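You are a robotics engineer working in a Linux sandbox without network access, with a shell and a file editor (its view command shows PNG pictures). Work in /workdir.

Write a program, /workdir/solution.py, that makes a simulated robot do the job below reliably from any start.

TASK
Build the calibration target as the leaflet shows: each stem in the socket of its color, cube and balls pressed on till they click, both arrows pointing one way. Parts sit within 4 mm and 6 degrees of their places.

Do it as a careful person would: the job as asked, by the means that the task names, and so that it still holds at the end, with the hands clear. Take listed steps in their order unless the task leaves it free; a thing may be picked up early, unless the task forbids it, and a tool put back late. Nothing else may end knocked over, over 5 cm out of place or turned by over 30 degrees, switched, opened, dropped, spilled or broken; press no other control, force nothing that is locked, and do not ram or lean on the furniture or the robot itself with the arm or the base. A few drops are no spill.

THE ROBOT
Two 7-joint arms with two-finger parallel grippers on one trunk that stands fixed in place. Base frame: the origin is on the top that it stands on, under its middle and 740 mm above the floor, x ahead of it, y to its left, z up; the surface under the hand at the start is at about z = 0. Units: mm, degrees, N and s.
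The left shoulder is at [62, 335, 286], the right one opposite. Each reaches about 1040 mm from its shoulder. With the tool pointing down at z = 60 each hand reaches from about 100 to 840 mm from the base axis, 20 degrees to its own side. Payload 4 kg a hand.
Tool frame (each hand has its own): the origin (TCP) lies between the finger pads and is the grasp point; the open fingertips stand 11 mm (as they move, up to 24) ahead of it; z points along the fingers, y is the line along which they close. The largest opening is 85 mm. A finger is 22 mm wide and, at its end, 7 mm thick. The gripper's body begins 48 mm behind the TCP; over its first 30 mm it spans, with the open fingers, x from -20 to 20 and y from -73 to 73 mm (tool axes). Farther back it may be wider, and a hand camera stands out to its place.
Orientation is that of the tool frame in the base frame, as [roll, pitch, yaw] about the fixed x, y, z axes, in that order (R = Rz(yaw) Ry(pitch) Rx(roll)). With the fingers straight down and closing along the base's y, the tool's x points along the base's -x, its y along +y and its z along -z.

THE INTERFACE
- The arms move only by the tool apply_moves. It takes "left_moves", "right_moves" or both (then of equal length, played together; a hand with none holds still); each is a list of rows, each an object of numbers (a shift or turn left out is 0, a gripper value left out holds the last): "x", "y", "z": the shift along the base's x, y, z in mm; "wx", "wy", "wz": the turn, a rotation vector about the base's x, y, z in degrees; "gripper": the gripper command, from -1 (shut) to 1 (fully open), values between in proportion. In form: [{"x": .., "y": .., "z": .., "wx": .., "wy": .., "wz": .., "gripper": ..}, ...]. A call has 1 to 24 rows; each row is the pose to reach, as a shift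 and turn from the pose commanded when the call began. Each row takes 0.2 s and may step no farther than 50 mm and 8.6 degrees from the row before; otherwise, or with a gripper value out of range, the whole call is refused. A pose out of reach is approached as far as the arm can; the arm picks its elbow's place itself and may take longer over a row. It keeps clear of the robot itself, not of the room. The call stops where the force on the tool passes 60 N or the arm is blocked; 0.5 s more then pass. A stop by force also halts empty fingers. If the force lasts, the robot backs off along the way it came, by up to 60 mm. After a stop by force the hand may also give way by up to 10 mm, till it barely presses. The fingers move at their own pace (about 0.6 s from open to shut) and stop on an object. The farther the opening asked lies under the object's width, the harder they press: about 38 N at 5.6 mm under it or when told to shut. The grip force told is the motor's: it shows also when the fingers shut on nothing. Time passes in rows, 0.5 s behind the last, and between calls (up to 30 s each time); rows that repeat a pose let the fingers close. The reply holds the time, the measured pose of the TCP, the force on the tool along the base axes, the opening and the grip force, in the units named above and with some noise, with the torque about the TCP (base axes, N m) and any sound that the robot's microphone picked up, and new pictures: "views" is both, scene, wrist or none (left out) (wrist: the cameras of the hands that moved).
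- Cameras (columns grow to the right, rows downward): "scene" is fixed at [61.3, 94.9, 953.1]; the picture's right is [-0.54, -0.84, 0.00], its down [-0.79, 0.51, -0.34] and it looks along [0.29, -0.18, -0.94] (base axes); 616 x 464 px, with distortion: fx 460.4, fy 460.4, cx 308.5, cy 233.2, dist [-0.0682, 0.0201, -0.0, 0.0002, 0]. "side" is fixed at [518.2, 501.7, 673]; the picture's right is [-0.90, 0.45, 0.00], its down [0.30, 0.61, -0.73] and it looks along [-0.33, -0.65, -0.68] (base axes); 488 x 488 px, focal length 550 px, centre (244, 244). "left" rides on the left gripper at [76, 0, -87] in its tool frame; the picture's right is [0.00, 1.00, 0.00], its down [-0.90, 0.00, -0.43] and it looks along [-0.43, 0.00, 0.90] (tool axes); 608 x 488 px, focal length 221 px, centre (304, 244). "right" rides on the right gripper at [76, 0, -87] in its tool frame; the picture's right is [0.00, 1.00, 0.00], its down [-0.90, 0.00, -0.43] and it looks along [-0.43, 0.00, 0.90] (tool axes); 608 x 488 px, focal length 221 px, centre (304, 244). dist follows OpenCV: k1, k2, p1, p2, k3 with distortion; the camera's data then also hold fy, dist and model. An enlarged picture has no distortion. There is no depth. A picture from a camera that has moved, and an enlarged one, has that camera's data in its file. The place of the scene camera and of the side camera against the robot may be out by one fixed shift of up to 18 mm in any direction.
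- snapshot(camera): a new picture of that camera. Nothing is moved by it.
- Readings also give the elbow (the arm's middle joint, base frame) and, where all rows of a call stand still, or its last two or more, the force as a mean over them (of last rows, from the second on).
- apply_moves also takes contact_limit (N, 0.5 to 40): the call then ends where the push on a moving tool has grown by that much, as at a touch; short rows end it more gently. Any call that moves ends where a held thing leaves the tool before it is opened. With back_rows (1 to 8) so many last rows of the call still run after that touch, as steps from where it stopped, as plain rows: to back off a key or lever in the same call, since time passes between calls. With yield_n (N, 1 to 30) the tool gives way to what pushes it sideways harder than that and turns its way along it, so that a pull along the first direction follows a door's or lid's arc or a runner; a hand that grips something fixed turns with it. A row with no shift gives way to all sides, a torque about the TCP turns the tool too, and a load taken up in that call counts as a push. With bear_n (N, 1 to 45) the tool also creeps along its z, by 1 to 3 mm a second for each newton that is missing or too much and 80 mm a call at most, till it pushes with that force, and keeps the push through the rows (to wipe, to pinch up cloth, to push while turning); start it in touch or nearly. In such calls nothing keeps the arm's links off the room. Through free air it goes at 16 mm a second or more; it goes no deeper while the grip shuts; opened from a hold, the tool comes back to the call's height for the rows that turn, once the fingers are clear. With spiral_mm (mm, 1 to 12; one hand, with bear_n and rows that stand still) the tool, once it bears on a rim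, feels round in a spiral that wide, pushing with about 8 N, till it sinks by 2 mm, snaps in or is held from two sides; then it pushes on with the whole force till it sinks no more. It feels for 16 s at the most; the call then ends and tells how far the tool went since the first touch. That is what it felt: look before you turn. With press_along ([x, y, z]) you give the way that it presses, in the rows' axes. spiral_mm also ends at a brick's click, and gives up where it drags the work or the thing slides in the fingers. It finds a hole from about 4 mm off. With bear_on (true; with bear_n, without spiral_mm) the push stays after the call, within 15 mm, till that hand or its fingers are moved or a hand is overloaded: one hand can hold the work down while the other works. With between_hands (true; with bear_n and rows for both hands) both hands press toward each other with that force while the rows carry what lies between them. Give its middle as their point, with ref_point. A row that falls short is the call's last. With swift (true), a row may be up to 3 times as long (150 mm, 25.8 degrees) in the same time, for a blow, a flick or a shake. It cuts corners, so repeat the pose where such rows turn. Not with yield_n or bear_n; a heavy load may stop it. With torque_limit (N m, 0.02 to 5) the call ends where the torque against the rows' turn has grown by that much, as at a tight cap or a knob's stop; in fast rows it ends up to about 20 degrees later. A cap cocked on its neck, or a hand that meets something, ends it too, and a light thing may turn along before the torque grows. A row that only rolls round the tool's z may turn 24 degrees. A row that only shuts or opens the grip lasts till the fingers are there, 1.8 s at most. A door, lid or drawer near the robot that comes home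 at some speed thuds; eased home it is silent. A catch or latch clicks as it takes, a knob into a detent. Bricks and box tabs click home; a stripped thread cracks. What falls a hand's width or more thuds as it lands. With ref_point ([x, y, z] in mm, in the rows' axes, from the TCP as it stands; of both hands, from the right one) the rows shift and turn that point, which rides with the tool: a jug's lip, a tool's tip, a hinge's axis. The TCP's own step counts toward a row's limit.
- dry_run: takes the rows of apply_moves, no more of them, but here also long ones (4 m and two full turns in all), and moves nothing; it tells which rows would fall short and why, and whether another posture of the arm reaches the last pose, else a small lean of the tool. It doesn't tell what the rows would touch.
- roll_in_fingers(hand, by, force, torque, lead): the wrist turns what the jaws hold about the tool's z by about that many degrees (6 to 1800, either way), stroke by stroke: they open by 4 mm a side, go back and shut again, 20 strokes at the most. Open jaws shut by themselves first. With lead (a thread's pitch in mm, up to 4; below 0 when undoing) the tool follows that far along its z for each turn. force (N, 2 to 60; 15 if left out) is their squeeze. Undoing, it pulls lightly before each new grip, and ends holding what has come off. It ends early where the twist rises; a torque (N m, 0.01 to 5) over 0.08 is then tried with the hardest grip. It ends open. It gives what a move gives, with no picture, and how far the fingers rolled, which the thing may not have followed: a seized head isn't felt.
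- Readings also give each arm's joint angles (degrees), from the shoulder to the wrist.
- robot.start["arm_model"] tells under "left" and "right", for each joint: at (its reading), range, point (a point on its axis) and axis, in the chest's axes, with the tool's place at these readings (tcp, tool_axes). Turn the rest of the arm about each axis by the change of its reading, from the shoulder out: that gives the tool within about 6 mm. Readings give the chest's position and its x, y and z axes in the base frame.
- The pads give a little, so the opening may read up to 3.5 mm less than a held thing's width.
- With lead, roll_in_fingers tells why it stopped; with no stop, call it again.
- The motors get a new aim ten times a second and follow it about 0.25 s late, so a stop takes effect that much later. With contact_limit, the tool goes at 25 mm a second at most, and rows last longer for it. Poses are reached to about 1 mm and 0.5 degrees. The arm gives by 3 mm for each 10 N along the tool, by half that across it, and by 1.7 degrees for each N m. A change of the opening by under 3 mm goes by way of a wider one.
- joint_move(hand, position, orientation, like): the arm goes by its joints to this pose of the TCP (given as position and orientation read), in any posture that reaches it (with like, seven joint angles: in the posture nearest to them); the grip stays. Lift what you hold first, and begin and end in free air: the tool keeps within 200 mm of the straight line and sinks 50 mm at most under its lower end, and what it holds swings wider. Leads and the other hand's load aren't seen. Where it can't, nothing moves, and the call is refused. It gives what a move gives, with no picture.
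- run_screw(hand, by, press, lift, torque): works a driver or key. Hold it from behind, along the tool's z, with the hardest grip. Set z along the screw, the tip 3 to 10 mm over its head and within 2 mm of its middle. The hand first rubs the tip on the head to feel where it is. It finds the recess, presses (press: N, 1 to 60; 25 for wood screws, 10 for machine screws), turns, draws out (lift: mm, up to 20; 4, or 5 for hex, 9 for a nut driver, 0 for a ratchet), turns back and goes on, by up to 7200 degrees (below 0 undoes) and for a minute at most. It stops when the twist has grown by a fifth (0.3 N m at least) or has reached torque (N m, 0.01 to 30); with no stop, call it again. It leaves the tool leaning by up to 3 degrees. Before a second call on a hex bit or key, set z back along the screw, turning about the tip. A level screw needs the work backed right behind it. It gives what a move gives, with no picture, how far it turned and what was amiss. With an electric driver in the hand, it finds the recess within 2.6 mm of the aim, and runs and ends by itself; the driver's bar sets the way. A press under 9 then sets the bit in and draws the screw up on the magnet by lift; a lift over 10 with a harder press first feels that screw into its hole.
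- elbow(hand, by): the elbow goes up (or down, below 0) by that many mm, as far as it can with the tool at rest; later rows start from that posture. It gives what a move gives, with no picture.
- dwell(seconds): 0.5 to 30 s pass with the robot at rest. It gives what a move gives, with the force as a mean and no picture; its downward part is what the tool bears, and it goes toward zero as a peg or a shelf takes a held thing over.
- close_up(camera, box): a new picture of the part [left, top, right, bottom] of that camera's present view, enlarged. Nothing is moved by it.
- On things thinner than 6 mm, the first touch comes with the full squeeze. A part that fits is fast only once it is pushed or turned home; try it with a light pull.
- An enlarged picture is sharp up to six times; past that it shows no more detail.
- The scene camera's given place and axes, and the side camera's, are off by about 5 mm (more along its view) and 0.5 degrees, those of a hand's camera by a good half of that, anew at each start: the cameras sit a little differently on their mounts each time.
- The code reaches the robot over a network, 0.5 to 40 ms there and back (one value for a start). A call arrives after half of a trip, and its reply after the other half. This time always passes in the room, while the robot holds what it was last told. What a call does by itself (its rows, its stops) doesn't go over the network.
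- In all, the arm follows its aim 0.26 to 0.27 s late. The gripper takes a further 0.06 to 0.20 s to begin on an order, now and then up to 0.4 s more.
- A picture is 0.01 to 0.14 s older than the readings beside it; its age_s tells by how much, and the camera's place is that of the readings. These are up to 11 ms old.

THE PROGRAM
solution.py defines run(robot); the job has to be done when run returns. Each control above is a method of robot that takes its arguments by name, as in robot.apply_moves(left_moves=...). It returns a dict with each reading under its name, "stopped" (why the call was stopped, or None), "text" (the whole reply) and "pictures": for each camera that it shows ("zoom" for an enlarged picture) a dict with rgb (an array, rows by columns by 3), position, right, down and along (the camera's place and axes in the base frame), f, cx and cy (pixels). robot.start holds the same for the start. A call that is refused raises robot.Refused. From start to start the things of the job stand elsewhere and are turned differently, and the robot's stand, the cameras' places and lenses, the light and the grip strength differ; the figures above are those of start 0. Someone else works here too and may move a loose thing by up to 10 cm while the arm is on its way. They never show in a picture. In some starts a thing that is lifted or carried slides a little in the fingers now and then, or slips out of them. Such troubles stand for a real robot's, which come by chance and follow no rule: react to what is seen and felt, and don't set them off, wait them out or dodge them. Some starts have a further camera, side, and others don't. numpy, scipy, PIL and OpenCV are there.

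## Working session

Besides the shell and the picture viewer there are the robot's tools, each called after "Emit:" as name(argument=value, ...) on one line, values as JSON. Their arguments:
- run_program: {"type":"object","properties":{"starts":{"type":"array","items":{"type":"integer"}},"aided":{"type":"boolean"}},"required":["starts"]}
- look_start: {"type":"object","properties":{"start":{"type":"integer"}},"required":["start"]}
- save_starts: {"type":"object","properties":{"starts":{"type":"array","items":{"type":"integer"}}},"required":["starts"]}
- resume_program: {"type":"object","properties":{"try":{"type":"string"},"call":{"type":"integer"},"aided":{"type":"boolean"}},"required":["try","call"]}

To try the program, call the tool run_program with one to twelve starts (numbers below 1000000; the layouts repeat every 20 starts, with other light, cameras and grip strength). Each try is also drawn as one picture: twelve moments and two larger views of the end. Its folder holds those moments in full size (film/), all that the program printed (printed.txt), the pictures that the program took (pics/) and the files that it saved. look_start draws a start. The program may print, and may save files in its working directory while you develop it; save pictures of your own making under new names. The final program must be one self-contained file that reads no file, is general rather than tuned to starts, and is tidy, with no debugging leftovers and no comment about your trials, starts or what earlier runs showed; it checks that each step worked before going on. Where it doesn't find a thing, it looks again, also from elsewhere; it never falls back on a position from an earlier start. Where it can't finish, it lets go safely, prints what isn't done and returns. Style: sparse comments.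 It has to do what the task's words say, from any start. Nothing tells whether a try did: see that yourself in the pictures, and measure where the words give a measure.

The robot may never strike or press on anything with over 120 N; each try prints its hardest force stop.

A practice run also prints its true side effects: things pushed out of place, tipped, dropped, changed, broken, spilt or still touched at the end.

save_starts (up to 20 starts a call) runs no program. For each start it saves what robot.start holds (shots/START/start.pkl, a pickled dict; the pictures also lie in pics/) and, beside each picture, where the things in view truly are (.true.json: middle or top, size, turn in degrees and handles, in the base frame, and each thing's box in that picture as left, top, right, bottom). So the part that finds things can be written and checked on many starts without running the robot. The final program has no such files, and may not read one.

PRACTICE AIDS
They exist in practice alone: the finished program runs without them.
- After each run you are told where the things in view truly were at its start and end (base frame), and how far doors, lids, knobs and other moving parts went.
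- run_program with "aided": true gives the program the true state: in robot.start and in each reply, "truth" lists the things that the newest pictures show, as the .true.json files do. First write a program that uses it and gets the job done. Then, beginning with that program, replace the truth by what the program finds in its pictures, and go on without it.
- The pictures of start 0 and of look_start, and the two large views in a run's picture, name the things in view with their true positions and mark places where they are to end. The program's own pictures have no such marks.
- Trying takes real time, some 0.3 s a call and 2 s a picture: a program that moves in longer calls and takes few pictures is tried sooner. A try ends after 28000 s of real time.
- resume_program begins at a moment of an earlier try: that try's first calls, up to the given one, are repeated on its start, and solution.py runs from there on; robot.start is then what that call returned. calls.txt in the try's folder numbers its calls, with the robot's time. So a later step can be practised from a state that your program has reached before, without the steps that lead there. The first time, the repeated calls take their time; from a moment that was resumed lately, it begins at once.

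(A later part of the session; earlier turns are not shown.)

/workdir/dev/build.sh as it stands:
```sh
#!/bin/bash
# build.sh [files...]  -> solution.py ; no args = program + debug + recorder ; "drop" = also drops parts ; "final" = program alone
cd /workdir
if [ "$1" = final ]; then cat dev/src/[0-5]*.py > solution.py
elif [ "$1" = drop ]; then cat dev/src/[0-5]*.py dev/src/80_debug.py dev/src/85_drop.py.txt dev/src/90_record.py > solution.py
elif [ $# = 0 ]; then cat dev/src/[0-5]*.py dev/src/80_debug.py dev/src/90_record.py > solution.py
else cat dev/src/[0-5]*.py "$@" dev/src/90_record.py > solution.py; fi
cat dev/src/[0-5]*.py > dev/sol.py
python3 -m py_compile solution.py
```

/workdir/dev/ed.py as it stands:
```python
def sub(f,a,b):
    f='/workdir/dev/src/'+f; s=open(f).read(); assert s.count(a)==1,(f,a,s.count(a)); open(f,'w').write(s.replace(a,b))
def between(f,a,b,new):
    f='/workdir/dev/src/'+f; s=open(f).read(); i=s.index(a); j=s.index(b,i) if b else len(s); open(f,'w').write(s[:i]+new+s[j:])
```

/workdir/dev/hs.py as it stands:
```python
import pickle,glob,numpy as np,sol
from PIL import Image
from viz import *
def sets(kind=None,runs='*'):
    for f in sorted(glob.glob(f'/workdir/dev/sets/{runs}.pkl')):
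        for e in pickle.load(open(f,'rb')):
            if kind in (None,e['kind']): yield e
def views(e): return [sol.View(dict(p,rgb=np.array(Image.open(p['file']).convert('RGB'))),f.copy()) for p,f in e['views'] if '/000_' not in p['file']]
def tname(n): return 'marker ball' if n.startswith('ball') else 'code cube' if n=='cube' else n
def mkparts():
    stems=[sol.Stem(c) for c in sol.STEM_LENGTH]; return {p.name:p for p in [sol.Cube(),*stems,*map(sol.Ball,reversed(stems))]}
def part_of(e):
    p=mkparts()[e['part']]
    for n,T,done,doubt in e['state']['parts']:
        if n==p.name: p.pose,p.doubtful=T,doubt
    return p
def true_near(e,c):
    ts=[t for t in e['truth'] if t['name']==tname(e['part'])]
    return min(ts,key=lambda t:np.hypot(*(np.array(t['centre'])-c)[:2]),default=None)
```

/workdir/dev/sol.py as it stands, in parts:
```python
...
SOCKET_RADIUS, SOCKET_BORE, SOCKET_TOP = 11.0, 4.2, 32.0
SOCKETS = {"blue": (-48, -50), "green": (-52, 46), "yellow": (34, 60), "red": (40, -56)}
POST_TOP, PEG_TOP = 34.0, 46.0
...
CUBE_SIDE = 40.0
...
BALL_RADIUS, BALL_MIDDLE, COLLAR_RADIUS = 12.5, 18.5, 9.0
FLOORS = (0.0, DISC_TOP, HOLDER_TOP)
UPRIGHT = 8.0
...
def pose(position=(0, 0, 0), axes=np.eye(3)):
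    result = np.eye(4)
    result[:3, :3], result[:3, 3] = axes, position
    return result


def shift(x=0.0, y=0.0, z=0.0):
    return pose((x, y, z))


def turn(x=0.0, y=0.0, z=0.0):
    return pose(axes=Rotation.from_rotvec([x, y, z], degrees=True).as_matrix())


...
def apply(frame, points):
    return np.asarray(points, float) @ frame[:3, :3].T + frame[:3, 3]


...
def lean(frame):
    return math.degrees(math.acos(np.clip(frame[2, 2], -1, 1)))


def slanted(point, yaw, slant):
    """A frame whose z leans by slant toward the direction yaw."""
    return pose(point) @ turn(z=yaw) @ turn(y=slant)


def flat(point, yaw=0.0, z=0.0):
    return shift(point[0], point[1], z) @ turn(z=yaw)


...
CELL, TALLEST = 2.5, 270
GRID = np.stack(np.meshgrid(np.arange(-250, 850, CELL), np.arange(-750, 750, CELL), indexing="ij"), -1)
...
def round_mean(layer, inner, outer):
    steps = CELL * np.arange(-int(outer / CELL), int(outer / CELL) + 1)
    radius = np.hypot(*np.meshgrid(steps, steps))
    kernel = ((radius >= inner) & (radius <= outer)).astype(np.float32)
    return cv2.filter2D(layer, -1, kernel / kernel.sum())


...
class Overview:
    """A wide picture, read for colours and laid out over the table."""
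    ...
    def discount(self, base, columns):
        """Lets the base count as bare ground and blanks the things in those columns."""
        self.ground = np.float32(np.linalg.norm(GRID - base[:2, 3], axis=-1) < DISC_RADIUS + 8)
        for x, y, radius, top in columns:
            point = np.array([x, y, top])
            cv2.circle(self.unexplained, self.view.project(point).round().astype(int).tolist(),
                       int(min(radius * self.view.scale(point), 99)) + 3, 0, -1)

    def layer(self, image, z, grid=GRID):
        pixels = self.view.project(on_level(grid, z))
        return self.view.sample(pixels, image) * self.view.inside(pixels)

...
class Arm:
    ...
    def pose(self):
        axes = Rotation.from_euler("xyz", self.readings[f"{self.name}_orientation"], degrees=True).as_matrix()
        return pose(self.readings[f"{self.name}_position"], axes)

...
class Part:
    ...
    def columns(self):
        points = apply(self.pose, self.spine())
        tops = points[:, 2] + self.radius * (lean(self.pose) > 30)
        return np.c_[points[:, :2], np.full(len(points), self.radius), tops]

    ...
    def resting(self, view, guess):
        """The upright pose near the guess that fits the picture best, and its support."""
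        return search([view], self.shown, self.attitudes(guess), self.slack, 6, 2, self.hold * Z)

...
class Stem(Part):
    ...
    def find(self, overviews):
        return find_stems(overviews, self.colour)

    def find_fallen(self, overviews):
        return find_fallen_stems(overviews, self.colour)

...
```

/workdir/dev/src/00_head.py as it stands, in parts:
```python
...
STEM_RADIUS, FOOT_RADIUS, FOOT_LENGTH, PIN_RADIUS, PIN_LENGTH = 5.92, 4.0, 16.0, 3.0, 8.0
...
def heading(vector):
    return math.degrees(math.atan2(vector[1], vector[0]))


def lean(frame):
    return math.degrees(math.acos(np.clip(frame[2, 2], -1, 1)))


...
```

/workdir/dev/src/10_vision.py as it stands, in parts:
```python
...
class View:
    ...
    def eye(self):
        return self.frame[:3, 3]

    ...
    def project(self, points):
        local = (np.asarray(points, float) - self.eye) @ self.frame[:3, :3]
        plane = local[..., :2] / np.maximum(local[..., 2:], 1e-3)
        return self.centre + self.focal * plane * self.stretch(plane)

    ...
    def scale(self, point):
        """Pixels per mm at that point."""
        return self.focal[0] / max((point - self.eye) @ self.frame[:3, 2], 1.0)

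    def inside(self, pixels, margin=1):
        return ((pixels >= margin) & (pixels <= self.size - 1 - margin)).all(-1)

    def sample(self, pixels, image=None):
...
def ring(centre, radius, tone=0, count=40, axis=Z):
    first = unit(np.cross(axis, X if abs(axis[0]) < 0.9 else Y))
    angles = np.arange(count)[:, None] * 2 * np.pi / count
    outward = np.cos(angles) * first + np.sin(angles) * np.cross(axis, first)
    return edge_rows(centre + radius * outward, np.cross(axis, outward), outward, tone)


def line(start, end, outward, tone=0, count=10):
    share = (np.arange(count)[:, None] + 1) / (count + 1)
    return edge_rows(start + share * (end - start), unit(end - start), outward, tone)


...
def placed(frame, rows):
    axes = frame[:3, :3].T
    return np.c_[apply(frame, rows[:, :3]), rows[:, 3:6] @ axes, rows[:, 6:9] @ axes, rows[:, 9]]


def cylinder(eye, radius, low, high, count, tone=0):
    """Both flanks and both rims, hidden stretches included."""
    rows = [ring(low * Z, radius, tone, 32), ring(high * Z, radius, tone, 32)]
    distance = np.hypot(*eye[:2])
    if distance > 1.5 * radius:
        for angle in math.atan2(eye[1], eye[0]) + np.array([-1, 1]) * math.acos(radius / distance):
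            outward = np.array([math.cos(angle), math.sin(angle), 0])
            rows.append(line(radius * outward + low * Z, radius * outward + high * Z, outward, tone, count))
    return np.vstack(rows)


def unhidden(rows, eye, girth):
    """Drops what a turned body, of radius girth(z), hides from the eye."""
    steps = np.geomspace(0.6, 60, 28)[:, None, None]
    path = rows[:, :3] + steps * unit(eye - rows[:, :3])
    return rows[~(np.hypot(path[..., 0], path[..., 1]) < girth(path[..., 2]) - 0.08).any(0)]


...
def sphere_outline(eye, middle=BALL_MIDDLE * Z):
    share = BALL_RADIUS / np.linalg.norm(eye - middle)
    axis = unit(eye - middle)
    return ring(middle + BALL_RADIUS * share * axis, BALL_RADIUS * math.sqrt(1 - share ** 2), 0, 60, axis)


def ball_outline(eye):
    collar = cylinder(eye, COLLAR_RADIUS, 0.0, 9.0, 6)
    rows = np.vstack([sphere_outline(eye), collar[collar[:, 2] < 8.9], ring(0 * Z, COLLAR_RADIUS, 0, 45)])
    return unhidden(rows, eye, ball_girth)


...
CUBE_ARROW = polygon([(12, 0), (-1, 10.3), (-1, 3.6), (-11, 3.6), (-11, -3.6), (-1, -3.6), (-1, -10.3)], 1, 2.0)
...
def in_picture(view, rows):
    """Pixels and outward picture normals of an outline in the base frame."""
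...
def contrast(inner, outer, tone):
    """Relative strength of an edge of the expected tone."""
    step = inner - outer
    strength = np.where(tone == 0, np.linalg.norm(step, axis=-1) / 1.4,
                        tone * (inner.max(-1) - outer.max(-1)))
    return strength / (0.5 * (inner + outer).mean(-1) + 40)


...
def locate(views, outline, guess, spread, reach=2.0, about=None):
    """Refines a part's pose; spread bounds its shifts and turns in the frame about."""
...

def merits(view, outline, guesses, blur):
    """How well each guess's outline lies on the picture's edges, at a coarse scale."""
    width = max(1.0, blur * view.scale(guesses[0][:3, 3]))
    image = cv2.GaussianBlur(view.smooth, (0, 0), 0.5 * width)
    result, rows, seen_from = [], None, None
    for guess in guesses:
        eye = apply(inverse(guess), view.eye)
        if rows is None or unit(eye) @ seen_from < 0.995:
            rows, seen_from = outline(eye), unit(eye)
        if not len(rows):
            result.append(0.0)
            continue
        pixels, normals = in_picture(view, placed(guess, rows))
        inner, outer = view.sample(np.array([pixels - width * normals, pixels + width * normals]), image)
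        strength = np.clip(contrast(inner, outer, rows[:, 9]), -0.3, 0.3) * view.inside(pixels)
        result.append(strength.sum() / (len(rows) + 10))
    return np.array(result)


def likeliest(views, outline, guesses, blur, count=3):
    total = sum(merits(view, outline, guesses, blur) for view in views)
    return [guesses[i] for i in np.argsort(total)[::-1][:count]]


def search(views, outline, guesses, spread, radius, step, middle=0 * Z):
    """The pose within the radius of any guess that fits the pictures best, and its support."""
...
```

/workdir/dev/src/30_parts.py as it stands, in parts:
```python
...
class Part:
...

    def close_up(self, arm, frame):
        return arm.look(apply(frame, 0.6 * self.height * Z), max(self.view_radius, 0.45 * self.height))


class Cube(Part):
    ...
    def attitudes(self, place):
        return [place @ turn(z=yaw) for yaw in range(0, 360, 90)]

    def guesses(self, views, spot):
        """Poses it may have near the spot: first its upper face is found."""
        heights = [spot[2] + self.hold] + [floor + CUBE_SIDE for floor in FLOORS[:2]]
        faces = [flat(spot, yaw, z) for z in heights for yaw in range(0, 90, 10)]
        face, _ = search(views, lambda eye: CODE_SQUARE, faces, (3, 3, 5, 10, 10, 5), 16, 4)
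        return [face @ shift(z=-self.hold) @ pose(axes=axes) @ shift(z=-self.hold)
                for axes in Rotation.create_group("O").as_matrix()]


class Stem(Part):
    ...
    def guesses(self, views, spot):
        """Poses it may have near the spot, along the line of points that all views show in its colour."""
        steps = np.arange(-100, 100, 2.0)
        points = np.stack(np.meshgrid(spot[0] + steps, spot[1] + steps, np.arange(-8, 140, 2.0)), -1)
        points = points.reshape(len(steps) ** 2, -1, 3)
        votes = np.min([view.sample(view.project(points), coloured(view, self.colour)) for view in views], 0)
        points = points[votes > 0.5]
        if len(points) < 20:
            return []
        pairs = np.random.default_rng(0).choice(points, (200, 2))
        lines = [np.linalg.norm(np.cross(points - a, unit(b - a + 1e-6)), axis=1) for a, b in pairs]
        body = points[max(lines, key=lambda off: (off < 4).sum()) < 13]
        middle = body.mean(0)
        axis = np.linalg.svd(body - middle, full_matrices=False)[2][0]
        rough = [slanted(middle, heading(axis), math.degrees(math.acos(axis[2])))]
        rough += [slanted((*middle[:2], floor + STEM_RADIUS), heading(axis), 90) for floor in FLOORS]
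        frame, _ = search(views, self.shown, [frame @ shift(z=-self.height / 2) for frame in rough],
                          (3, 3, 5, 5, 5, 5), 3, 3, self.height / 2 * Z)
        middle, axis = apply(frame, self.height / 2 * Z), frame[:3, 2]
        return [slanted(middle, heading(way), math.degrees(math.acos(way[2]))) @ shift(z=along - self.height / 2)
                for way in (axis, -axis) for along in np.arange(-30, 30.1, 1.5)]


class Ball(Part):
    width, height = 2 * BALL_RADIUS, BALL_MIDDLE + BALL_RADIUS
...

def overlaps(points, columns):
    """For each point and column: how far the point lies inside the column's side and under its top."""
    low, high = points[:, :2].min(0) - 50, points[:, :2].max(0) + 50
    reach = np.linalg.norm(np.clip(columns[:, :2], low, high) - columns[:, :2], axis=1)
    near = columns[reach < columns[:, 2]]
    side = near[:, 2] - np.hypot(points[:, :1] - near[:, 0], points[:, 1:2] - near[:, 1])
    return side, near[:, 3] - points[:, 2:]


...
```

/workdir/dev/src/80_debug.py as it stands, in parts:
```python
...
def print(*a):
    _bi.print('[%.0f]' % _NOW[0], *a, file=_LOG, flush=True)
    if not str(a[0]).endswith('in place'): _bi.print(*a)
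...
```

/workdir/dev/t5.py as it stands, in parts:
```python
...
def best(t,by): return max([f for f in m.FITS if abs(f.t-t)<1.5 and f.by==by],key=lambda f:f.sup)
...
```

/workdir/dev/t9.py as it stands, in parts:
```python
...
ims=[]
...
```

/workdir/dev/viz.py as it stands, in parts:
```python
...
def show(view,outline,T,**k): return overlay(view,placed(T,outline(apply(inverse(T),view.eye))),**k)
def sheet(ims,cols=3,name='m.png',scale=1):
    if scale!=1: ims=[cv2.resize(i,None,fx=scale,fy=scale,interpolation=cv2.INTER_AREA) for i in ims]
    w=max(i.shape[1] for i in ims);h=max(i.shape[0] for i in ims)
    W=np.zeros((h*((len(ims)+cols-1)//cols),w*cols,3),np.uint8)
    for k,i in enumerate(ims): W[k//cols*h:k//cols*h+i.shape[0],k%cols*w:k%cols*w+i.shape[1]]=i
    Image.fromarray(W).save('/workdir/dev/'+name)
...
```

```bash
cd /workdir/dev; cp -r src src_019; cat > p1.py <<'EOF'
from ed import *
s=open('src/10_vision.py').read().rstrip('\n')+'''


def find_sphere(views, middles):
    """The one of those points round which the views show the sharpest rim of a ball."""
    total, centre = 0, middles.mean(0)
    for view in views:
        rows = sphere_outline(view.eye - centre, 0 * Z)
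        width = max(1.0, 0.75 * view.scale(centre))
        across = width * in_picture(view, placed(pose(centre), rows))[1]
        along = across[:, ::-1] * (1, -1)
        pixels = view.project(middles[:, None] + rows[:, :3])
        core, inner, outer, beyond, left, right = (
            view.sample(pixels + step) for step in (-3 * across, -across, across, 3 * across, -along, along))
        sharpness = (contrast(inner, outer, 0) - contrast(left, right, 0)
                     - (contrast(core, inner, 0) + contrast(outer, beyond, 0)) / 2)
        total = total + (np.tanh(np.maximum(sharpness, 0) / 0.08) * view.inside(pixels)).mean(1)
    return middles[total.argmax()]


'''
open('src/10_vision.py','w').write(s)
between('30_parts.py','''    def guesses(self, views, spot):
        """Poses it may have near the spot: first its sphere is found."""''','''def overlaps''','''    def guesses(self, views, spot, _seat):
        """Poses it may have near the spot: first its sphere is found."""
        heights = [spot[2] + 3] + [floor + rise for floor in FLOORS for rise in (BALL_RADIUS, BALL_MIDDLE)]
        steps = np.arange(-30, 30.1, 1.5)
        middle = find_sphere(views, np.array(list(product(spot[0] + steps, spot[1] + steps, heights))))
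        middle, _ = locate(views, partial(sphere_outline, middle=0 * Z), pose(middle), (1, 1, 3, 0, 0, 0), 1.5)
        return [slanted(middle[:3, 3], yaw, slant) @ shift(z=-BALL_MIDDLE)
                for yaw, slant in [(0, 0), *product(range(0, 360, 10), (45, self.lying_slant, 110))]]


''')
sub('30_parts.py','''    def guesses(self, views, spot):
        """Poses it may have near the spot: first its upper face is found."""''','''    def guesses(self, views, spot, _seat):
        """Poses it may have near the spot: first its upper face is found."""''')
sub('30_parts.py','''    def guesses(self, views, spot):
        """Poses it may have near the spot, along''','''    def guesses(self, views, spot, seat):
        """Poses it may have near the spot, along''')
sub('30_parts.py','''        points = points[votes > 0.5]
''','''        in_socket = (np.linalg.norm(points[..., :2] - seat[:2, 3], axis=-1) < 18) & (points[..., 2] < SOCKET_TOP + 12)
        points = points[(votes > 0.5) & ~in_socket]
''')
sub('30_parts.py','''np.arange(-30, 30.1, 1.5)]


class Ball''','''np.arange(-45, 45.1, 1.5)]


class Ball''')
sub('30_parts.py','''    def close_up(self, arm, frame):''','''    def recognise(self, views, spot, seat):
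        """The pose near the spot, in any attitude, that fits the pictures best, and its support."""
        guesses, fits = self.guesses(views, spot, seat), []
        for guess in (likeliest(views, self.outline, guesses, 1.0, 6) if guesses else []) + [seat]:
            outline = self.shown if lean(guess) < UPRIGHT else self.outline
            frame, support = locate(views, outline, guess, (2, 2, 2, 4, 4, 4), 2.0, pose(apply(guess, self.hold * Z)))
            fits.append((support, frame, outline))
        _, frame, outline = max(fits, key=lambda found: found[0])
        return frame, np.median([share_on_edges(view, outline, frame) for view in views])

    def close_up(self, arm, frame):''')
sub('10_vision.py','''def merits(view''','''def share_on_edges(view, outline, frame):
    return locate([view], outline, frame, np.zeros(6), 0.4)[1]


def merits(view''')
EOF
python3 p1.py; ./build.sh; cat > t14.py <<'EOF'
from hs import *
import sys,time
want=[int(a) for a in sys.argv[1:]]; ims=[]
for k,e in enumerate(sets('examine')):
    if k in want or not want:
        p=part_of(e); spot=p.middle(p.pose); t=true_near(e,spot); vs=views(e); t0=time.time()
        if not vs: print(k,'no views',spot.round()); continue
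        T,s=p.recognise(vs,spot,e['state']['base']@p.seat)
        t2=true_near(e,p.middle(T)); near=t is not None and np.hypot(*(t['centre']-spot)[:2])<40
        if near or s>0.4: print(k,p.name[:6],'TRUE' if near else 'none','sup %.2f'%s,t2 and ((p.middle(T)-t2['centre']).round(),round(lean(T)),t2['tilt']),'%.1fs'%(time.time()-t0))
        for v in vs*bool(want):
            im=show(v,p.outline,T); c=p.middle(T)
            u=v.project(c); r=int(v.scale(c)*(p.height/2+12)); 
            im=cv2.getRectSubPix(im,(2*r,2*r),(float(u[0]),float(u[1]))); ims.append(cv2.resize(im,(300,300)))
if ims: sheet(ims,6)
EOF
python3 t14.py
```

```text
0 ball o TRUE sup 0.89 (array([-0., -0.,  1.]), 79, 80) 2.0s
1 ball o TRUE sup 0.84 (array([-0., -0.,  0.]), 79, 80) 1.9s
2 ball o TRUE sup 0.73 (array([-0.,  0.,  0.]), 79, 80) 2.0s
3 ball o TRUE sup 0.76 (array([-0., -0.,  0.]), 79, 80) 1.9s
4 no views [ 185. -362.   16.]
10 yellow TRUE sup 0.85 (array([-0.,  0., -0.]), 71, 71) 0.8s
11 yellow TRUE sup 0.78 (array([ 0., -0., -0.]), 90, 90) 0.9s
12 red st none sup 0.60 (array([ 0., -2.,  3.]), 115, 104) 1.0s
13 red st TRUE sup 0.50 (array([-1., -0.,  1.]), 114, 104) 1.0s
15 red st TRUE sup 0.39 (array([0., 1., 1.]), 117, 104) 0.9s
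18 blue s TRUE sup 0.85 (array([ 0., -1., -0.]), 100, 99) 0.8s
19 blue s TRUE sup 0.85 (array([ 0., -1.,  0.]), 90, 90) 0.8s
20 yellow TRUE sup 0.75 (array([ 1., -0.,  1.]), 66, 66) 0.8s
21 yellow TRUE sup 0.83 (array([0., 0., 0.]), 66, 66) 0.8s
22 yellow TRUE sup 0.77 (array([ 0.,  0., -0.]), 66, 66) 0.8s
23 blue s TRUE sup 0.86 (array([ 0.,  0., -0.]), 105, 105) 0.9s
24 blue s TRUE sup 0.85 (array([ 1.,  0., -0.]), 90, 90) 0.8s
25 green  none sup 0.78 (array([-0.,  0.,  1.]), 90, 90) 0.7s
26 green  TRUE sup 0.69 (array([-0.,  1.,  0.]), 90, 90) 0.7s
27 green  TRUE sup 0.70 (array([-0.,  0.,  0.]), 90, 90) 0.8s
28 green  TRUE sup 0.70 (array([-0.,  1., -0.]), 90, 90) 0.7s
29 green  TRUE sup 0.68 (array([-0.,  0.,  1.]), 90, 90) 0.7s
30 green  none sup 0.77 (array([-0.,  0.,  0.]), 90, 90) 0.8s
31 yellow TRUE sup 0.90 (array([1., 0., 0.]), 0, 0) 0.8s
32 yellow TRUE sup 0.79 (array([-0., -0.,  0.]), 0, 0) 0.9s
33 yellow TRUE sup 0.84 (array([-1., -1.,  0.]), 0, 0) 0.9s
35 yellow TRUE sup 0.53 (array([-0., -0.,  0.]), 1, 0) 0.8s
36 yellow none sup 0.43 (array([-0., -1.,  0.]), 1, 0) 0.8s
37 yellow TRUE sup 0.73 (array([-0., -0.,  0.]), 0, 0) 0.8s
39 ball o TRUE sup 0.88 (array([ 1., -0.,  1.]), 79, 80) 2.3s
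40 ball o TRUE sup 0.91 (array([0., 0., 1.]), 79, 80) 2.3s
45 ball o TRUE sup 0.80 (array([ 0., -0.,  0.]), 79, 80) 1.8s
51 ball o TRUE sup 0.28 (array([ -0.,  -1., -65.]), 3, 0) 1.8s
53 cube TRUE sup 0.99 (array([-0., -0.,  0.]), 90, 90) 1.3s
55 cube TRUE sup 0.99 (array([ 0., -0.,  0.]), 90, 90) 1.3s
57 ball o none sup 0.46 (array([-2., 54., 12.]), 1, 85) 1.9s
58 ball o TRUE sup 0.81 (array([-1.,  0.,  1.]), 79, 80) 1.8s
59 ball o TRUE sup 0.62 (array([-0., -0.,  1.]), 82, 85) 1.9s
68 ball o none sup 0.42 (array([120., -11., -56.]), 45, 0) 1.9s
71 blue s TRUE sup 0.92 (array([-0., -0.,  0.]), 0, 0) 0.8s
72 ball o TRUE sup 0.58 (array([ 3., -1., -2.]), 3, 80) 1.9s
79 ball o TRUE sup 0.29 (array([  0.,   0., -85.]), 3, 0) 1.9s
```

```bash
cd /workdir/dev; cat > p2.py <<'EOF'
from ed import *
between('30_parts.py','''        rough = [slanted(middle, heading(axis), math.degrees''','''        return [slanted(middle, heading(way)''','''        rough = [slanted(middle, heading(axis) + yaw, slant_of(axis) + slant)
                 for yaw, slant in product((0, -6, 6), (0, -8, 8, -16, 16))]
        rough += [slanted((*middle[:2], floor + STEM_RADIUS), heading(axis), 90) for floor in FLOORS]
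        half = (self.height - FOOT_LENGTH - PIN_LENGTH) / 2 - 3
        frame, _ = search(views, lambda eye: flanks(eye, STEM_RADIUS, -half, half, 24), rough, (3, 3, 5, 5, 5, 5), 2, 2)
        middle, axis = frame[:3, 3], frame[:3, 2]
''')
sub('30_parts.py','math.degrees(math.acos(way[2]))','slant_of(way)')
sub('00_head.py','''def lean(frame):
    return math.degrees(math.acos(np.clip(frame[2, 2], -1, 1)))
''','''def slant_of(direction):
    return math.degrees(math.acos(np.clip(direction[2], -1, 1)))


def lean(frame):
    return slant_of(frame[:3, 2])
''')
between('10_vision.py','def cylinder(','def unhidden','''def flanks(eye, radius, low, high, count):
    rows, distance = [np.zeros((0, 10))], np.hypot(*eye[:2])
    if distance > 1.5 * radius:
        for angle in math.atan2(eye[1], eye[0]) + np.array([-1, 1]) * math.acos(radius / distance):
            outward = np.array([math.cos(angle), math.sin(angle), 0])
            rows.append(line(radius * outward + low * Z, radius * outward + high * Z, outward, 0, count))
    return np.vstack(rows)


def cylinder(eye, radius, low, high, count):
    """Both rims and both flanks, hidden stretches included."""
    rims = [ring(z * Z, radius, 0, 32) for z in (low, high)]
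    return np.vstack([*rims, flanks(eye, radius, low, high, count)])


''')
between('30_parts.py','''        return [slanted(middle[:3, 3], yaw, slant) @ shift(z=-BALL_MIDDLE)''','''def overlaps''','''        standing = min(abs(middle[2, 3] - BALL_MIDDLE - floor) for floor in FLOORS) < 2
        attitudes = [(0, 0)] * int(standing) + list(product(range(0, 360, 10), (45, self.lying_slant, 110)))
        return [slanted(middle[:3, 3], yaw, slant) @ shift(z=-BALL_MIDDLE) for yaw, slant in attitudes]


''')
EOF
python3 p2.py; ./build.sh; python3 t14.py | awk '{ if ($0 ~ /sup 0\.[0-6]/ || $1==12 || $1==13|| $1==15) print }'; python3 t14.py 13 15 72 59 >/dev/null
```

```text
12 red st none sup 0.89 (array([-0.,  0., -0.]), 104, 104) 0.8s
13 red st TRUE sup 0.74 (array([-0.,  0., -0.]), 104, 104) 0.8s
15 red st TRUE sup 0.74 (array([-0.,  0., -1.]), 104, 104) 0.9s
26 green  TRUE sup 0.68 (array([-0.,  1., -0.]), 91, 90) 0.8s
28 green  TRUE sup 0.65 (array([-0.,  0.,  0.]), 90, 90) 0.8s
29 green  TRUE sup 0.68 (array([-0.,  0.,  1.]), 90, 90) 0.8s
35 yellow TRUE sup 0.52 (array([-0.,  0.,  0.]), 0, 0) 0.8s
36 yellow none sup 0.44 (array([-0., -1., -0.]), 1, 0) 0.8s
37 yellow TRUE sup 0.57 (array([-0., -0.,  0.]), 0, 0) 0.8s
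51 ball o TRUE sup 0.25 (array([ -2.,   2., -65.]), 47, 0) 1.8s
59 ball o TRUE sup 0.62 (array([-0., -0.,  1.]), 82, 85) 2.0s
68 ball o none sup 0.42 (array([120., -11., -56.]), 45, 0) 2.0s
72 ball o TRUE sup 0.54 (array([ 1., -2., -1.]), 44, 80) 1.9s
79 ball o TRUE sup 0.28 (array([  2.,  -1., -85.]), 44, 0) 1.8s
```

View /workdir/dev/m.png

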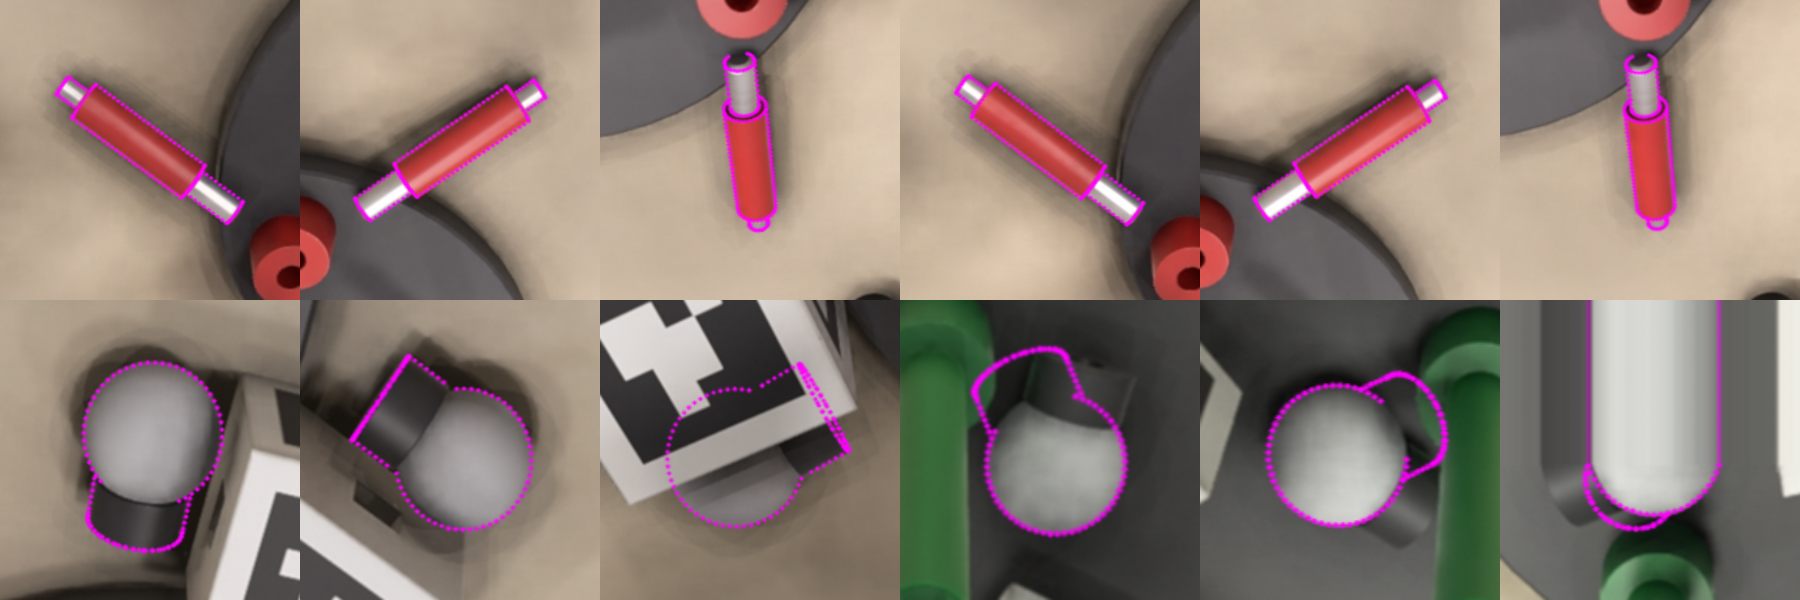

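```bash
cd /workdir/dev; cat > p3.py <<'EOF'
from ed import *
between('10_vision.py','def ball_outline(eye):','CUBE_FACES','''def ball_outline(eye):
    seam = BALL_MIDDLE - math.sqrt(BALL_RADIUS ** 2 - COLLAR_RADIUS ** 2)
    rows = [sphere_outline(eye), cylinder(eye, COLLAR_RADIUS, 0.0, seam, 6), ring(0 * Z, COLLAR_RADIUS, 0, 45)]
    return unhidden(np.vstack(rows), eye, ball_girth)


''')
EOF
python3 p3.py; ./build.sh; python3 t14.py | grep ball; cat > t16.py <<'EOF'
from hs import *
# inspects: support of the resting fit, and for the cube that of its arrow
for k,e in enumerate(sets('inspect')):
    p=part_of(e); vs=views(e)
    if isinstance(p,Stem) or len(vs)<2: continue
    t=true_near(e,p.middle(p.pose)); best=(None,0,None)
    for v in vs[1:]:
        if t is None: continue
        g=flat(t['centre'],heading(p.pose[:3,0]))
        T,s=p.resting(v,g)
        if s>best[1]: best=(T,s,v)
    if best[0] is not None:
        T,s,v=best
        print(k,e['run'][9:],p.name[:4],e['ok'],'tilt',t['tilt'],'%.2f'%s,'arrow %.2f'%share_on_edges(v,lambda eye: placed(shift(z=40.3),CUBE_ARROW),T) if isinstance(p,Cube) else '',end=' | ')
EOF
python3 t16.py
```

```text
0 ball o TRUE sup 0.87 (array([-0., -0.,  1.]), 79, 80) 1.9s
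1 ball o TRUE sup 0.76 (array([-0., -0.,  0.]), 79, 80) 1.9s
2 ball o TRUE sup 0.71 (array([-0.,  0.,  0.]), 79, 80) 1.9s
3 ball o TRUE sup 0.75 (array([-0.,  0.,  0.]), 79, 80) 1.9s
39 ball o TRUE sup 0.85 (array([ 1., -0.,  1.]), 79, 80) 2.5s
40 ball o TRUE sup 0.89 (array([0., 0., 1.]), 79, 80) 2.6s
45 ball o TRUE sup 0.77 (array([ 0., -0.,  0.]), 79, 80) 2.0s
51 ball o TRUE sup 0.29 (array([  2.,  -1., -65.]), 45, 0) 2.0s
58 ball o TRUE sup 0.81 (array([-1.,  0.,  1.]), 79, 80) 1.9s
59 ball o TRUE sup 0.68 (array([-0., -0.,  0.]), 82, 85) 2.0s
68 ball o none sup 0.40 (array([120., -11., -56.]), 45, 0) 1.9s
72 ball o TRUE sup 0.52 (array([ 1., -2., -1.]), 44, 80) 1.9s
79 ball o TRUE sup 0.27 (array([ -1.,   2., -85.]), 46, 0) 2.0s
0 20 cube True tilt 0 0.99 arrow 0.98 | 1 20 cube True tilt 0 0.99 arrow 0.98 | 6 20 ball True tilt 0 0.97  | 7 20 ball True tilt 0 0.98  | 8 20 ball False tilt 80 0.47  | 9 20 ball True tilt 0 0.93  | 10 20 ball False tilt 80 0.41  | 11 20 ball True tilt 0 0.94  | 12 20 ball True tilt 0 0.94  | 13 20 ball False tilt 80 0.41  | 19 25 cube True tilt 0 0.99 arrow 0.98 | 30 25 ball True tilt 0 0.97  | 31 25 ball True tilt 0 0.95  | 32 25 ball True tilt 0 0.98  | 33 27 cube True tilt 0 0.99 arrow 0.98 | 34 27 cube True tilt 0 0.99 arrow 0.98 | 35 27 cube True tilt 0 0.99 arrow 0.98 | 36 27 cube True tilt 0 0.99 arrow 0.98 | 44 27 ball True tilt 0 0.97  | 45 27 ball True tilt 0 0.96  | 46 27 ball True tilt 0 0.95  | 47 27 ball True tilt 0 0.95  | 48 30 cube True tilt 0 0.99 arrow 0.98 | 49 30 cube True tilt 0 0.99 arrow 0.98 | 60 30 ball True tilt 0 0.93  | 61 30 ball True tilt 0 0.94  | 62 30 ball True tilt 0 0.96  | 63 30 ball True tilt 0 0.82  | 64 32 cube True tilt 0 0.99 arrow 0.98 | 65 32 cube True tilt 0 0.99 arrow 0.98 | 73 32 ball True tilt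 0 0.89  | 74 32 ball True tilt 0 0.98  | 75 32 ball True tilt 0 0.94  | 76 32 ball True tilt 0 0.95  | 77 32 ball False tilt 80 0.61  | 82 34 cube True tilt 0 0.99 arrow 0.98 | 83 34 cube True tilt 0 0.99 arrow 0.98 | 88 34 ball True tilt 0 0.97  | 89 34 ball True tilt 0 0.95  | 90 34 ball True tilt 0 0.95  | 91 34 ball True tilt 0 0.97  | 92 34 ball False tilt 80 0.50  | 93 34 ball True tilt 0 0.98  | 99 34 ball False tilt 0 0.47  | 100 35 cube True tilt 0 0.99 arrow 0.98 | 103 35 cube True tilt 90 0.75 arrow 0.07 | 104 35 cube True tilt 90 0.74 arrow 0.02 | 105 35 cube True tilt 90 0.75 arrow 0.05 | 106 35 cube True tilt 90 0.75 arrow 0.07 | 107 35 cube True tilt 90 0.74 arrow 0.02 | 115 35 ball True tilt 0 0.93  | 116 35 ball True tilt 0 0.94  | 117 35 ball True tilt 0 0.98  | 118 35 ball True tilt 0 0.92  | 119 35 ball False tilt 80 0.61  | 120 35 ball False tilt 85 0.44  | 122 35 ball False tilt 85 0.31  | 127 35 ball False tilt 85 0.09  | 130 38 cube True tilt 0 0.99 arrow 0.98 | 136 38 ball True tilt 0 0.98  | 137 38 ball True tilt 0 0.97  | 138 38 ball True tilt 0 0.97  | 139 38 ball True tilt 0 0.94  | 
```

```bash
cd /workdir/dev; cat > p4.py <<'EOF'
from ed import *
sub('30_parts.py','guesses, 1.0, 6) if guesses','guesses, 0.6, 12) if guesses')
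sub('30_parts.py','''        return [place @ turn(z=yaw) for yaw in range(0, 360, 90)]
''','''        return [place @ turn(z=yaw) for yaw in range(0, 360, 90)]

    def resting(self, view, guess):
        frame, support = super().resting(view, guess)
        return frame, min(support, share_on_edges(view, lambda eye: CUBE_ARROW, frame @ shift(z=CUBE_SIDE + 0.3)))
''')
EOF
python3 p4.py; ./build.sh; python3 t14.py | awk '{ if ($0 ~ /sup 0\.[0-6]/ || $2=="cube") print }'
```

```text
26 green  TRUE sup 0.68 (array([-0.,  1., -0.]), 91, 90) 1.1s
28 green  TRUE sup 0.65 (array([-0.,  0.,  0.]), 90, 90) 1.2s
29 green  TRUE sup 0.68 (array([-0.,  0.,  1.]), 90, 90) 1.1s
35 yellow TRUE sup 0.52 (array([-0.,  0.,  0.]), 0, 0) 1.1s
36 yellow none sup 0.44 (array([-0., -1., -0.]), 1, 0) 1.1s
37 yellow TRUE sup 0.57 (array([-0., -0.,  0.]), 0, 0) 1.1s
38 ball o none sup 0.43 (array([ 88.,  13., -83.]), 79, 0) 2.1s
51 ball o TRUE sup 0.29 (array([  2.,  -1., -65.]), 45, 0) 2.0s
53 cube TRUE sup 0.99 (array([-0., -0.,  0.]), 90, 90) 1.4s
55 cube TRUE sup 0.99 (array([ 0., -0.,  0.]), 90, 90) 1.5s
59 ball o TRUE sup 0.68 (array([-0., -0.,  0.]), 82, 85) 2.1s
68 ball o none sup 0.40 (array([120., -11., -56.]), 45, 0) 2.1s
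72 ball o TRUE sup 0.66 (array([-0., -0.,  0.]), 76, 80) 2.1s
79 ball o TRUE sup 0.27 (array([ -1.,   2., -85.]), 46, 0) 2.0s
```

```bash
cd /workdir/dev; cat > t17.py <<'EOF'
from hs import *
import sys
ref=None; run=None
def cell(p): return tuple(np.clip(np.round((p[:2]-GRID[0,0])/CELL).astype(int),0,np.array(GRID.shape[:2])-1))
for k,e in enumerate(sets('survey',sys.argv[1] if len(sys.argv)>1 else '*')):
    if not e['ok']: continue
    ov=[Overview(v) for v in views(e)]; P=mkparts(); base=e['after']['base']
    for n,T,done,doubt in e['after']['parts']: P[n].pose,P[n].done=T,done
    socks=[(*apply(base,(*at,0))[:2],SOCKET_RADIUS,SOCKET_TOP) for at in SOCKETS.values()]
    built=np.vstack([[(*base[:2,3],10,PEG_TOP)],socks]+[p.columns() for p in P.values() if p.done])
    for o in ov: o.discount(base,built)
    if e['run']!=run:
        run=e['run']; bare=np.max([o.layer(o.table,0) for o in ov]+[ov[0].ground],0)
        for p in P.values():
            if p.pose is not None: bare[np.linalg.norm(GRID-p.pose[:2,3],axis=-1)<p.radius+12]=1
        ref=round_mean(bare,0,10); continue
    if e['part'] is None: continue
    p=P[e['part']]
    ts=[np.array(t['centre']) for t in e['truth'] if t['name']==tname(e['part']) and (t['centre'][2]<60 or not isinstance(p,Ball))]
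    def fmt(f):
        c=p.middle(f); ok=any(np.hypot(*(c-t)[:2])<(25 if isinstance(p,Ball) else 55) for t in ts)
        return ('*' if ok else '')+('%.1f'%ref[cell(c)])[:3].replace('0.','.').replace('1.0','1')+('' if ok or ref[cell(c)]<.8 else '(%d,%d)'%tuple(c[:2]))
    print(k,run[9:],int(e['t']),p.name[:4],len(ov),'S',*map(fmt,p.find(ov)),'F',*map(fmt,p.find_fallen(ov)),'T',*{(int(t[0]//10*10),int(t[1]//10*10)) for t in ts})
EOF
python3 t17.py
```

```text
1 20 232 ball 3 S *1 *1 *1 *1 .6 .7 .5 .1 F *1 *1 *1 *1 1(365,-140) .5 .2 .5 T (110, -90) (200, -350) (250, -390) (360, -340)
2 20 295 ball 3 S *1 *1 *1 F 1(367,-137) *1 *1 *1 .0 .4 .0 1(270,-45) T (200, -350) (250, -390) (360, -340)
3 20 332 ball 3 S *1 *1 *1 .6 .5 .1 F 1(365,-140) *1 .3 .4 .0 .5 .3 .8 T (390, -340) (200, -350) (250, -390)
4 20 487 ball 3 S *1 *1 .7 .6 .5 .0 F *1 1(367,-140) *1 .5 .2 .0 .3 .5 T (200, -350) (250, -390)
5 20 521 ball 3 S *1 *1 *1 .7 1(267,280) .1 .4 F *1 *1 1(365,-135) .0 .0 .4 .1 .3 T (200, -350) (250, -390)
6 20 710 ball 3 S *1 .6 .1 1(172,-82) .6 1(180,255) .5 1(180,67) F *1 1(362,-137) .4 .0 .3 .5 1(267,-47) .3 T (250, -390)
7 20 756 ball 3 S *1 .6 .6 .4 .0 1(65,-60) F *1 1(365,-137) .5 .3 .0 .2 .3 .5 T (250, -390)
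8 20 811 ball 3 S *1 1(220,225) F *1 1(367,-142) .0 .5 .0 .4 .1 .1 T (250, -390)
9 20 856 ball 3 S *1 .6 .5 .1 1(197,-187) F 1(365,-140) *1 .4 .5 .0 .3 .8 .0 T (250, -390)
10 20 905 ball 3 S *1 .6 .6 .1 .5 1(65,-45) F *1 1(367,-142) .5 .3 .3 .0 .3 .5 T (250, -390)
12 25 174 yell 3 S *1 *1 .7 F *1 T (320, 30)
13 25 368 red  3 S *1 .2 .0 F *1 .0 1(370,-127) .0 T (320, -170)
14 25 420 red  3 S *1 .7 F *1 .0 1(695,-365) 1(357,-110) T (320, -170)
15 25 463 red  3 S *1 .7 F *1 T (320, -170)
16 25 520 red  3 S *1 .1 .0 .1 F *1 .0 1(375,-127) .0 T (320, -170)
17 25 564 red  3 S *1 .5 .6 F *1 1(357,-112) T (320, -170)
19 27 79 cube 3 S *1 F *1 T (450, -230)
20 27 169 blue 3 S F *1 1(467,-135) 1(395,-15) T (430, -90)
21 27 363 yell 3 S *1 .4 *1 F *1 .1 T (270, 70)
22 27 404 yell 3 S *1 *1 .9(522,-42) F *1 T (270, 70)
23 27 450 yell 3 S *1 *1 F *1 T (270, 70)
25 30 115 blue 3 S *.9 *1 F *1 1(557,185) .3 1(517,242) T (490, 170)
26 30 310 gree 3 S *1 *1 1(187,-20) F *1 1(175,-25) T (90, -10)
27 30 359 gree 3 S *1 *1 F *1 .4 T (90, -10)
28 30 417 gree 3 S *1 *1 F *1 T (90, -10)
29 30 465 gree 3 S *1 *1 F *1 1(180,-25) T (90, -10)
30 30 527 gree 3 S *1 *1 F *1 1(175,-25) T (90, -10)
31 30 580 gree 3 S *1 *1 F *1 T (90, -10)
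32 30 755 ball 3 S *1 *1 *1 1(495,-440) *1 1(390,-77) 1(182,-170) 1(157,-152) F *1 *1 *1 .2 .2 .3 1(290,-100) *1 T (460, -450) (410, -210) (360, -100)
33 30 801 ball 3 S *1 *1 .6 .5 F *1 1(265,-115) 1(145,-7) .5 .4 .7 .6 *1 T (460, -450) (410, -210)
35 32 112 gree 3 S *.0 F *.2 T (320, 290)
36 32 218 yell 3 S *1 F *1 1(662,265) T (300, -110)
37 32 271 yell 3 S .2 F *1 T (300, -110)
38 32 319 yell 3 S *1 .1 F *1 T (300, -110)
39 32 362 yell 3 S *1 F 1(267,-150) T (300, -110)
40 32 403 yell 3 S *1 F *1 T (300, -110)
41 32 605 ball 3 S *1 *1 .2 .3 .5 .4 F *1 1(282,-47) *1 .3 .1 .4 .2 .0 T (180, -270) (460, -400)
42 32 794 ball 3 S *1 F .3 *1 .5 .3 .4 .7 1(310,25) .8 T (110, -340)
43 32 818 ball 3 S .4 .5 F 1(285,-47) .8(-12,45) .1 .2 .8 .3 .8 1(282,-92) T (110, -340)
44 32 873 ball 3 S *1 .4 .4 .3 F 1(282,-47) *1 .0 .8 .1 .7 .1 .2 T (110, -340)
45 32 928 ball 3 S .4 *1 1(270,260) .5 .4 1(267,-265) F 1(275,-50) .6 .1 .2 *1 .3 .2 .6 T (110, -340)
46 32 984 ball 3 S *1 .2 .5 1(180,-80) .5 .3 F 1(285,-50) *1 .1 .3 .3 .2 .3 .6 T (110, -340)
48 34 345 ball 3 S *1 *1 *1 .5 .7 .7 .7 F *1 *1 *1 1(307,-145) .6 .5 .9(487,57) .3 T (230, -280) (400, 20) (400, -350)
49 34 462 ball 3 S *1 F *1 .7 .7 1(322,-145) .4 .9(487,90) .6 1(297,-140) T (-90, -360) (400, -350)
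50 34 505 ball 3 S .7 .6 F 1(305,-147) .6 .4 .7 .4 .0 .5 .7 T (-90, -360)
51 34 551 ball 3 S .7 .5 .8(242,77) .7 F 1(307,-145) .6 .4 .9(487,57) 1(485,117) 1(485,82) .5 .5 T (-90, -360)
52 34 607 ball 3 S F 1(312,-150) .5 .4 .7 .3 1(407,-217) .4 .6 T (-90, -360)
53 34 652 ball 3 S .5 .8(242,77) 1(177,265) .7 F 1(312,-147) .6 .5 .8 .5 .3 .7 .4 T (-90, -360)
54 34 700 ball 3 S .5 .7 .7 .7 F 1(305,-145) .6 .4 .3 .9(487,85) .5 .9(487,60) 1(330,-145) T (-90, -360)
55 34 747 ball 3 S 1(310,-105) F .5 .4 .7 1(342,-120) .6 1(292,-155) .0 .5 T (-90, -360)
56 34 804 ball 3 S .7 .7 1(367,-257) F 1(305,-145) .6 .4 .7 .3 .0 .7 .7 T (-90, -360)
58 35 102 cube 3 S *1 F *1 T (200, 50)
59 35 165 cube 3 S *1 F *1 T (200, 50)
60 35 213 cube 3 S *1 F *1 T (150, 120)
61 35 614 red  3 S *1 1(367,0) F *.1 1(382,17) 1(660,-220) T (340, 390)
62 35 721 ball 3 S *1 *1 *1 *1 1(305,-30) 1(332,-22) *1 F *1 *1 *1 1(397,72) *1 1(337,-30) 1(330,150) 1(307,-32) T (270, -170) (360, -40) (260, -70) (400, -120)
63 35 788 ball 3 S *1 *1 *1 1(312,-30) F *1 *1 *1 1(392,72) 1(315,-37) 1(340,-45) .3 .3 T (270, -170) (360, -40) (450, -130)
64 35 867 ball 3 S *1 *1 1(317,-22) 1(320,-52) 1(72,-45) 1(135,-222) F *1 1(390,70) *1 1(325,-50) 1(295,5) 1(317,-25) .5 1(-2,-50) T (360, -40) (450, -130)
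65 35 916 ball 3 S *1 F 1(395,77) *1 .5 1(10,52) .6 .5 1(-110,30) .3 T (360, -40) (450, -130)
66 35 963 ball 3 S *1 *1 1(317,-25) 1(320,-50) 1(362,-242) F *1 *1 1(390,70) 1(-10,-47) .3 1(325,-47) 1(295,5) .8(467,2) T (360, -40) (450, -130)
67 35 1011 ball 3 S *1 1(320,-27) *1 1(322,-52) F *1 1(395,72) *1 1(327,-47) .1 1(322,-22) 1(257,100) 1(295,2) T (360, -40) (450, -130)
68 35 1063 ball 3 S *1 *1 1(332,-35) 1(307,-37) 1(272,-70) F *1 *1 1(397,72) 1(337,-42) 1(327,150) 1(310,-45) .0 .0 T (360, -40) (450, -130)
69 35 1116 ball 3 S *1 *1 1(312,-35) 1(182,-67) 1(182,-257) 1(192,270) .7 1(192,77) F *1 *1 1(390,72) 1(315,-37) 1(337,-50) .4 .4 1(335,152) T (360, -40) (450, -130)
70 35 1170 ball 3 S *1 *1 1(317,-25) 1(317,-50) 1(72,-42) 1(137,-220) F *1 1(390,72) *1 1(325,-47) 1(295,5) 1(322,-22) .4 1(257,105) T (360, -40) (450, -130)
71 35 1228 ball 3 S *1 F 1(395,77) *1 .5 .9(5,50) .5 1(-110,27) .5 .2 T (360, -40) (450, -130)
72 35 1272 ball 3 S *1 *1 1(317,-22) 1(360,-242) 1(320,-50) F *1 *1 1(390,72) .9(-10,-45) .3 1(325,-47) 1(295,5) 1(320,-22) T (360, -40) (450, -130)
73 35 1309 ball 3 S *1 1(320,-27) *1 1(205,162) F *1 1(397,72) *1 1(327,-47) .9(465,30) 1(322,-22) 1(257,102) 1(295,5) T (360, -40) (450, -130)
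74 35 1354 ball 3 S *1 *1 1(275,-70) 1(277,-255) 1(305,-20) 1(332,-22) F *1 *1 1(395,72) 1(337,-42) 1(310,-42) .5 .0 1(327,152) T (360, -40) (450, -130)
75 35 1406 ball 3 S *1 *1 1(312,-32) 1(185,-255) 1(185,-67) 1(192,267) F *1 *1 1(392,72) 1(315,-37) 1(340,-45) .3 1(330,152) .5 T (360, -40) (450, -130)
76 35 1448 ball 3 S *1 *1 1(317,-22) 1(320,-52) 1(135,-222) 1(72,-42) 1(145,232) F *1 1(390,70) *1 1(325,-50) 1(295,5) 1(317,-25) 1(-5,-50) .5 T (360, -40) (450, -130)
78 38 158 gree 3 S *1 *.9 F *.0 1(267,397) T (290, 300)
79 38 380 ball 3 S *1 1(515,-197) F *1 .6 1(307,-42) .9(557,-62) 1(247,-75) .7 1(27,57) 1(155,-160) T (210, -90) (480, -210)
80 38 468 ball 3 S .6 .7 F 1(302,-50) *1 .3 .4 .5 .6 .7 .5 T (210, -90)
81 38 510 ball 3 S .4 .6 .7 F 1(300,-50) *1 .4 .1 .8(560,-55) .2 .6 .7 T (210, -90)
82 38 560 ball 3 S .5 F 1(305,-52) .8 .0 .4 .4 .0 .3 .8(562,-210) T (210, -90)
83 38 604 ball 3 S .5 F 1(305,-50) .4 .0 .4 .4 .1 *1 .9(557,-55) T (210, -90)
84 38 643 ball 3 S .4 .6 .7 .3 F 1(302,-50) *1 .4 .3 .1 .1 1(200,-137) .4 T (210, -90)
85 38 690 ball 3 S 1(265,-32) 1(165,67) 1(87,-10) F .4 .7 .7 1(210,-52) 1(95,-7) .9(695,-632) 1(37,-77) .1 T (210, -90)
```

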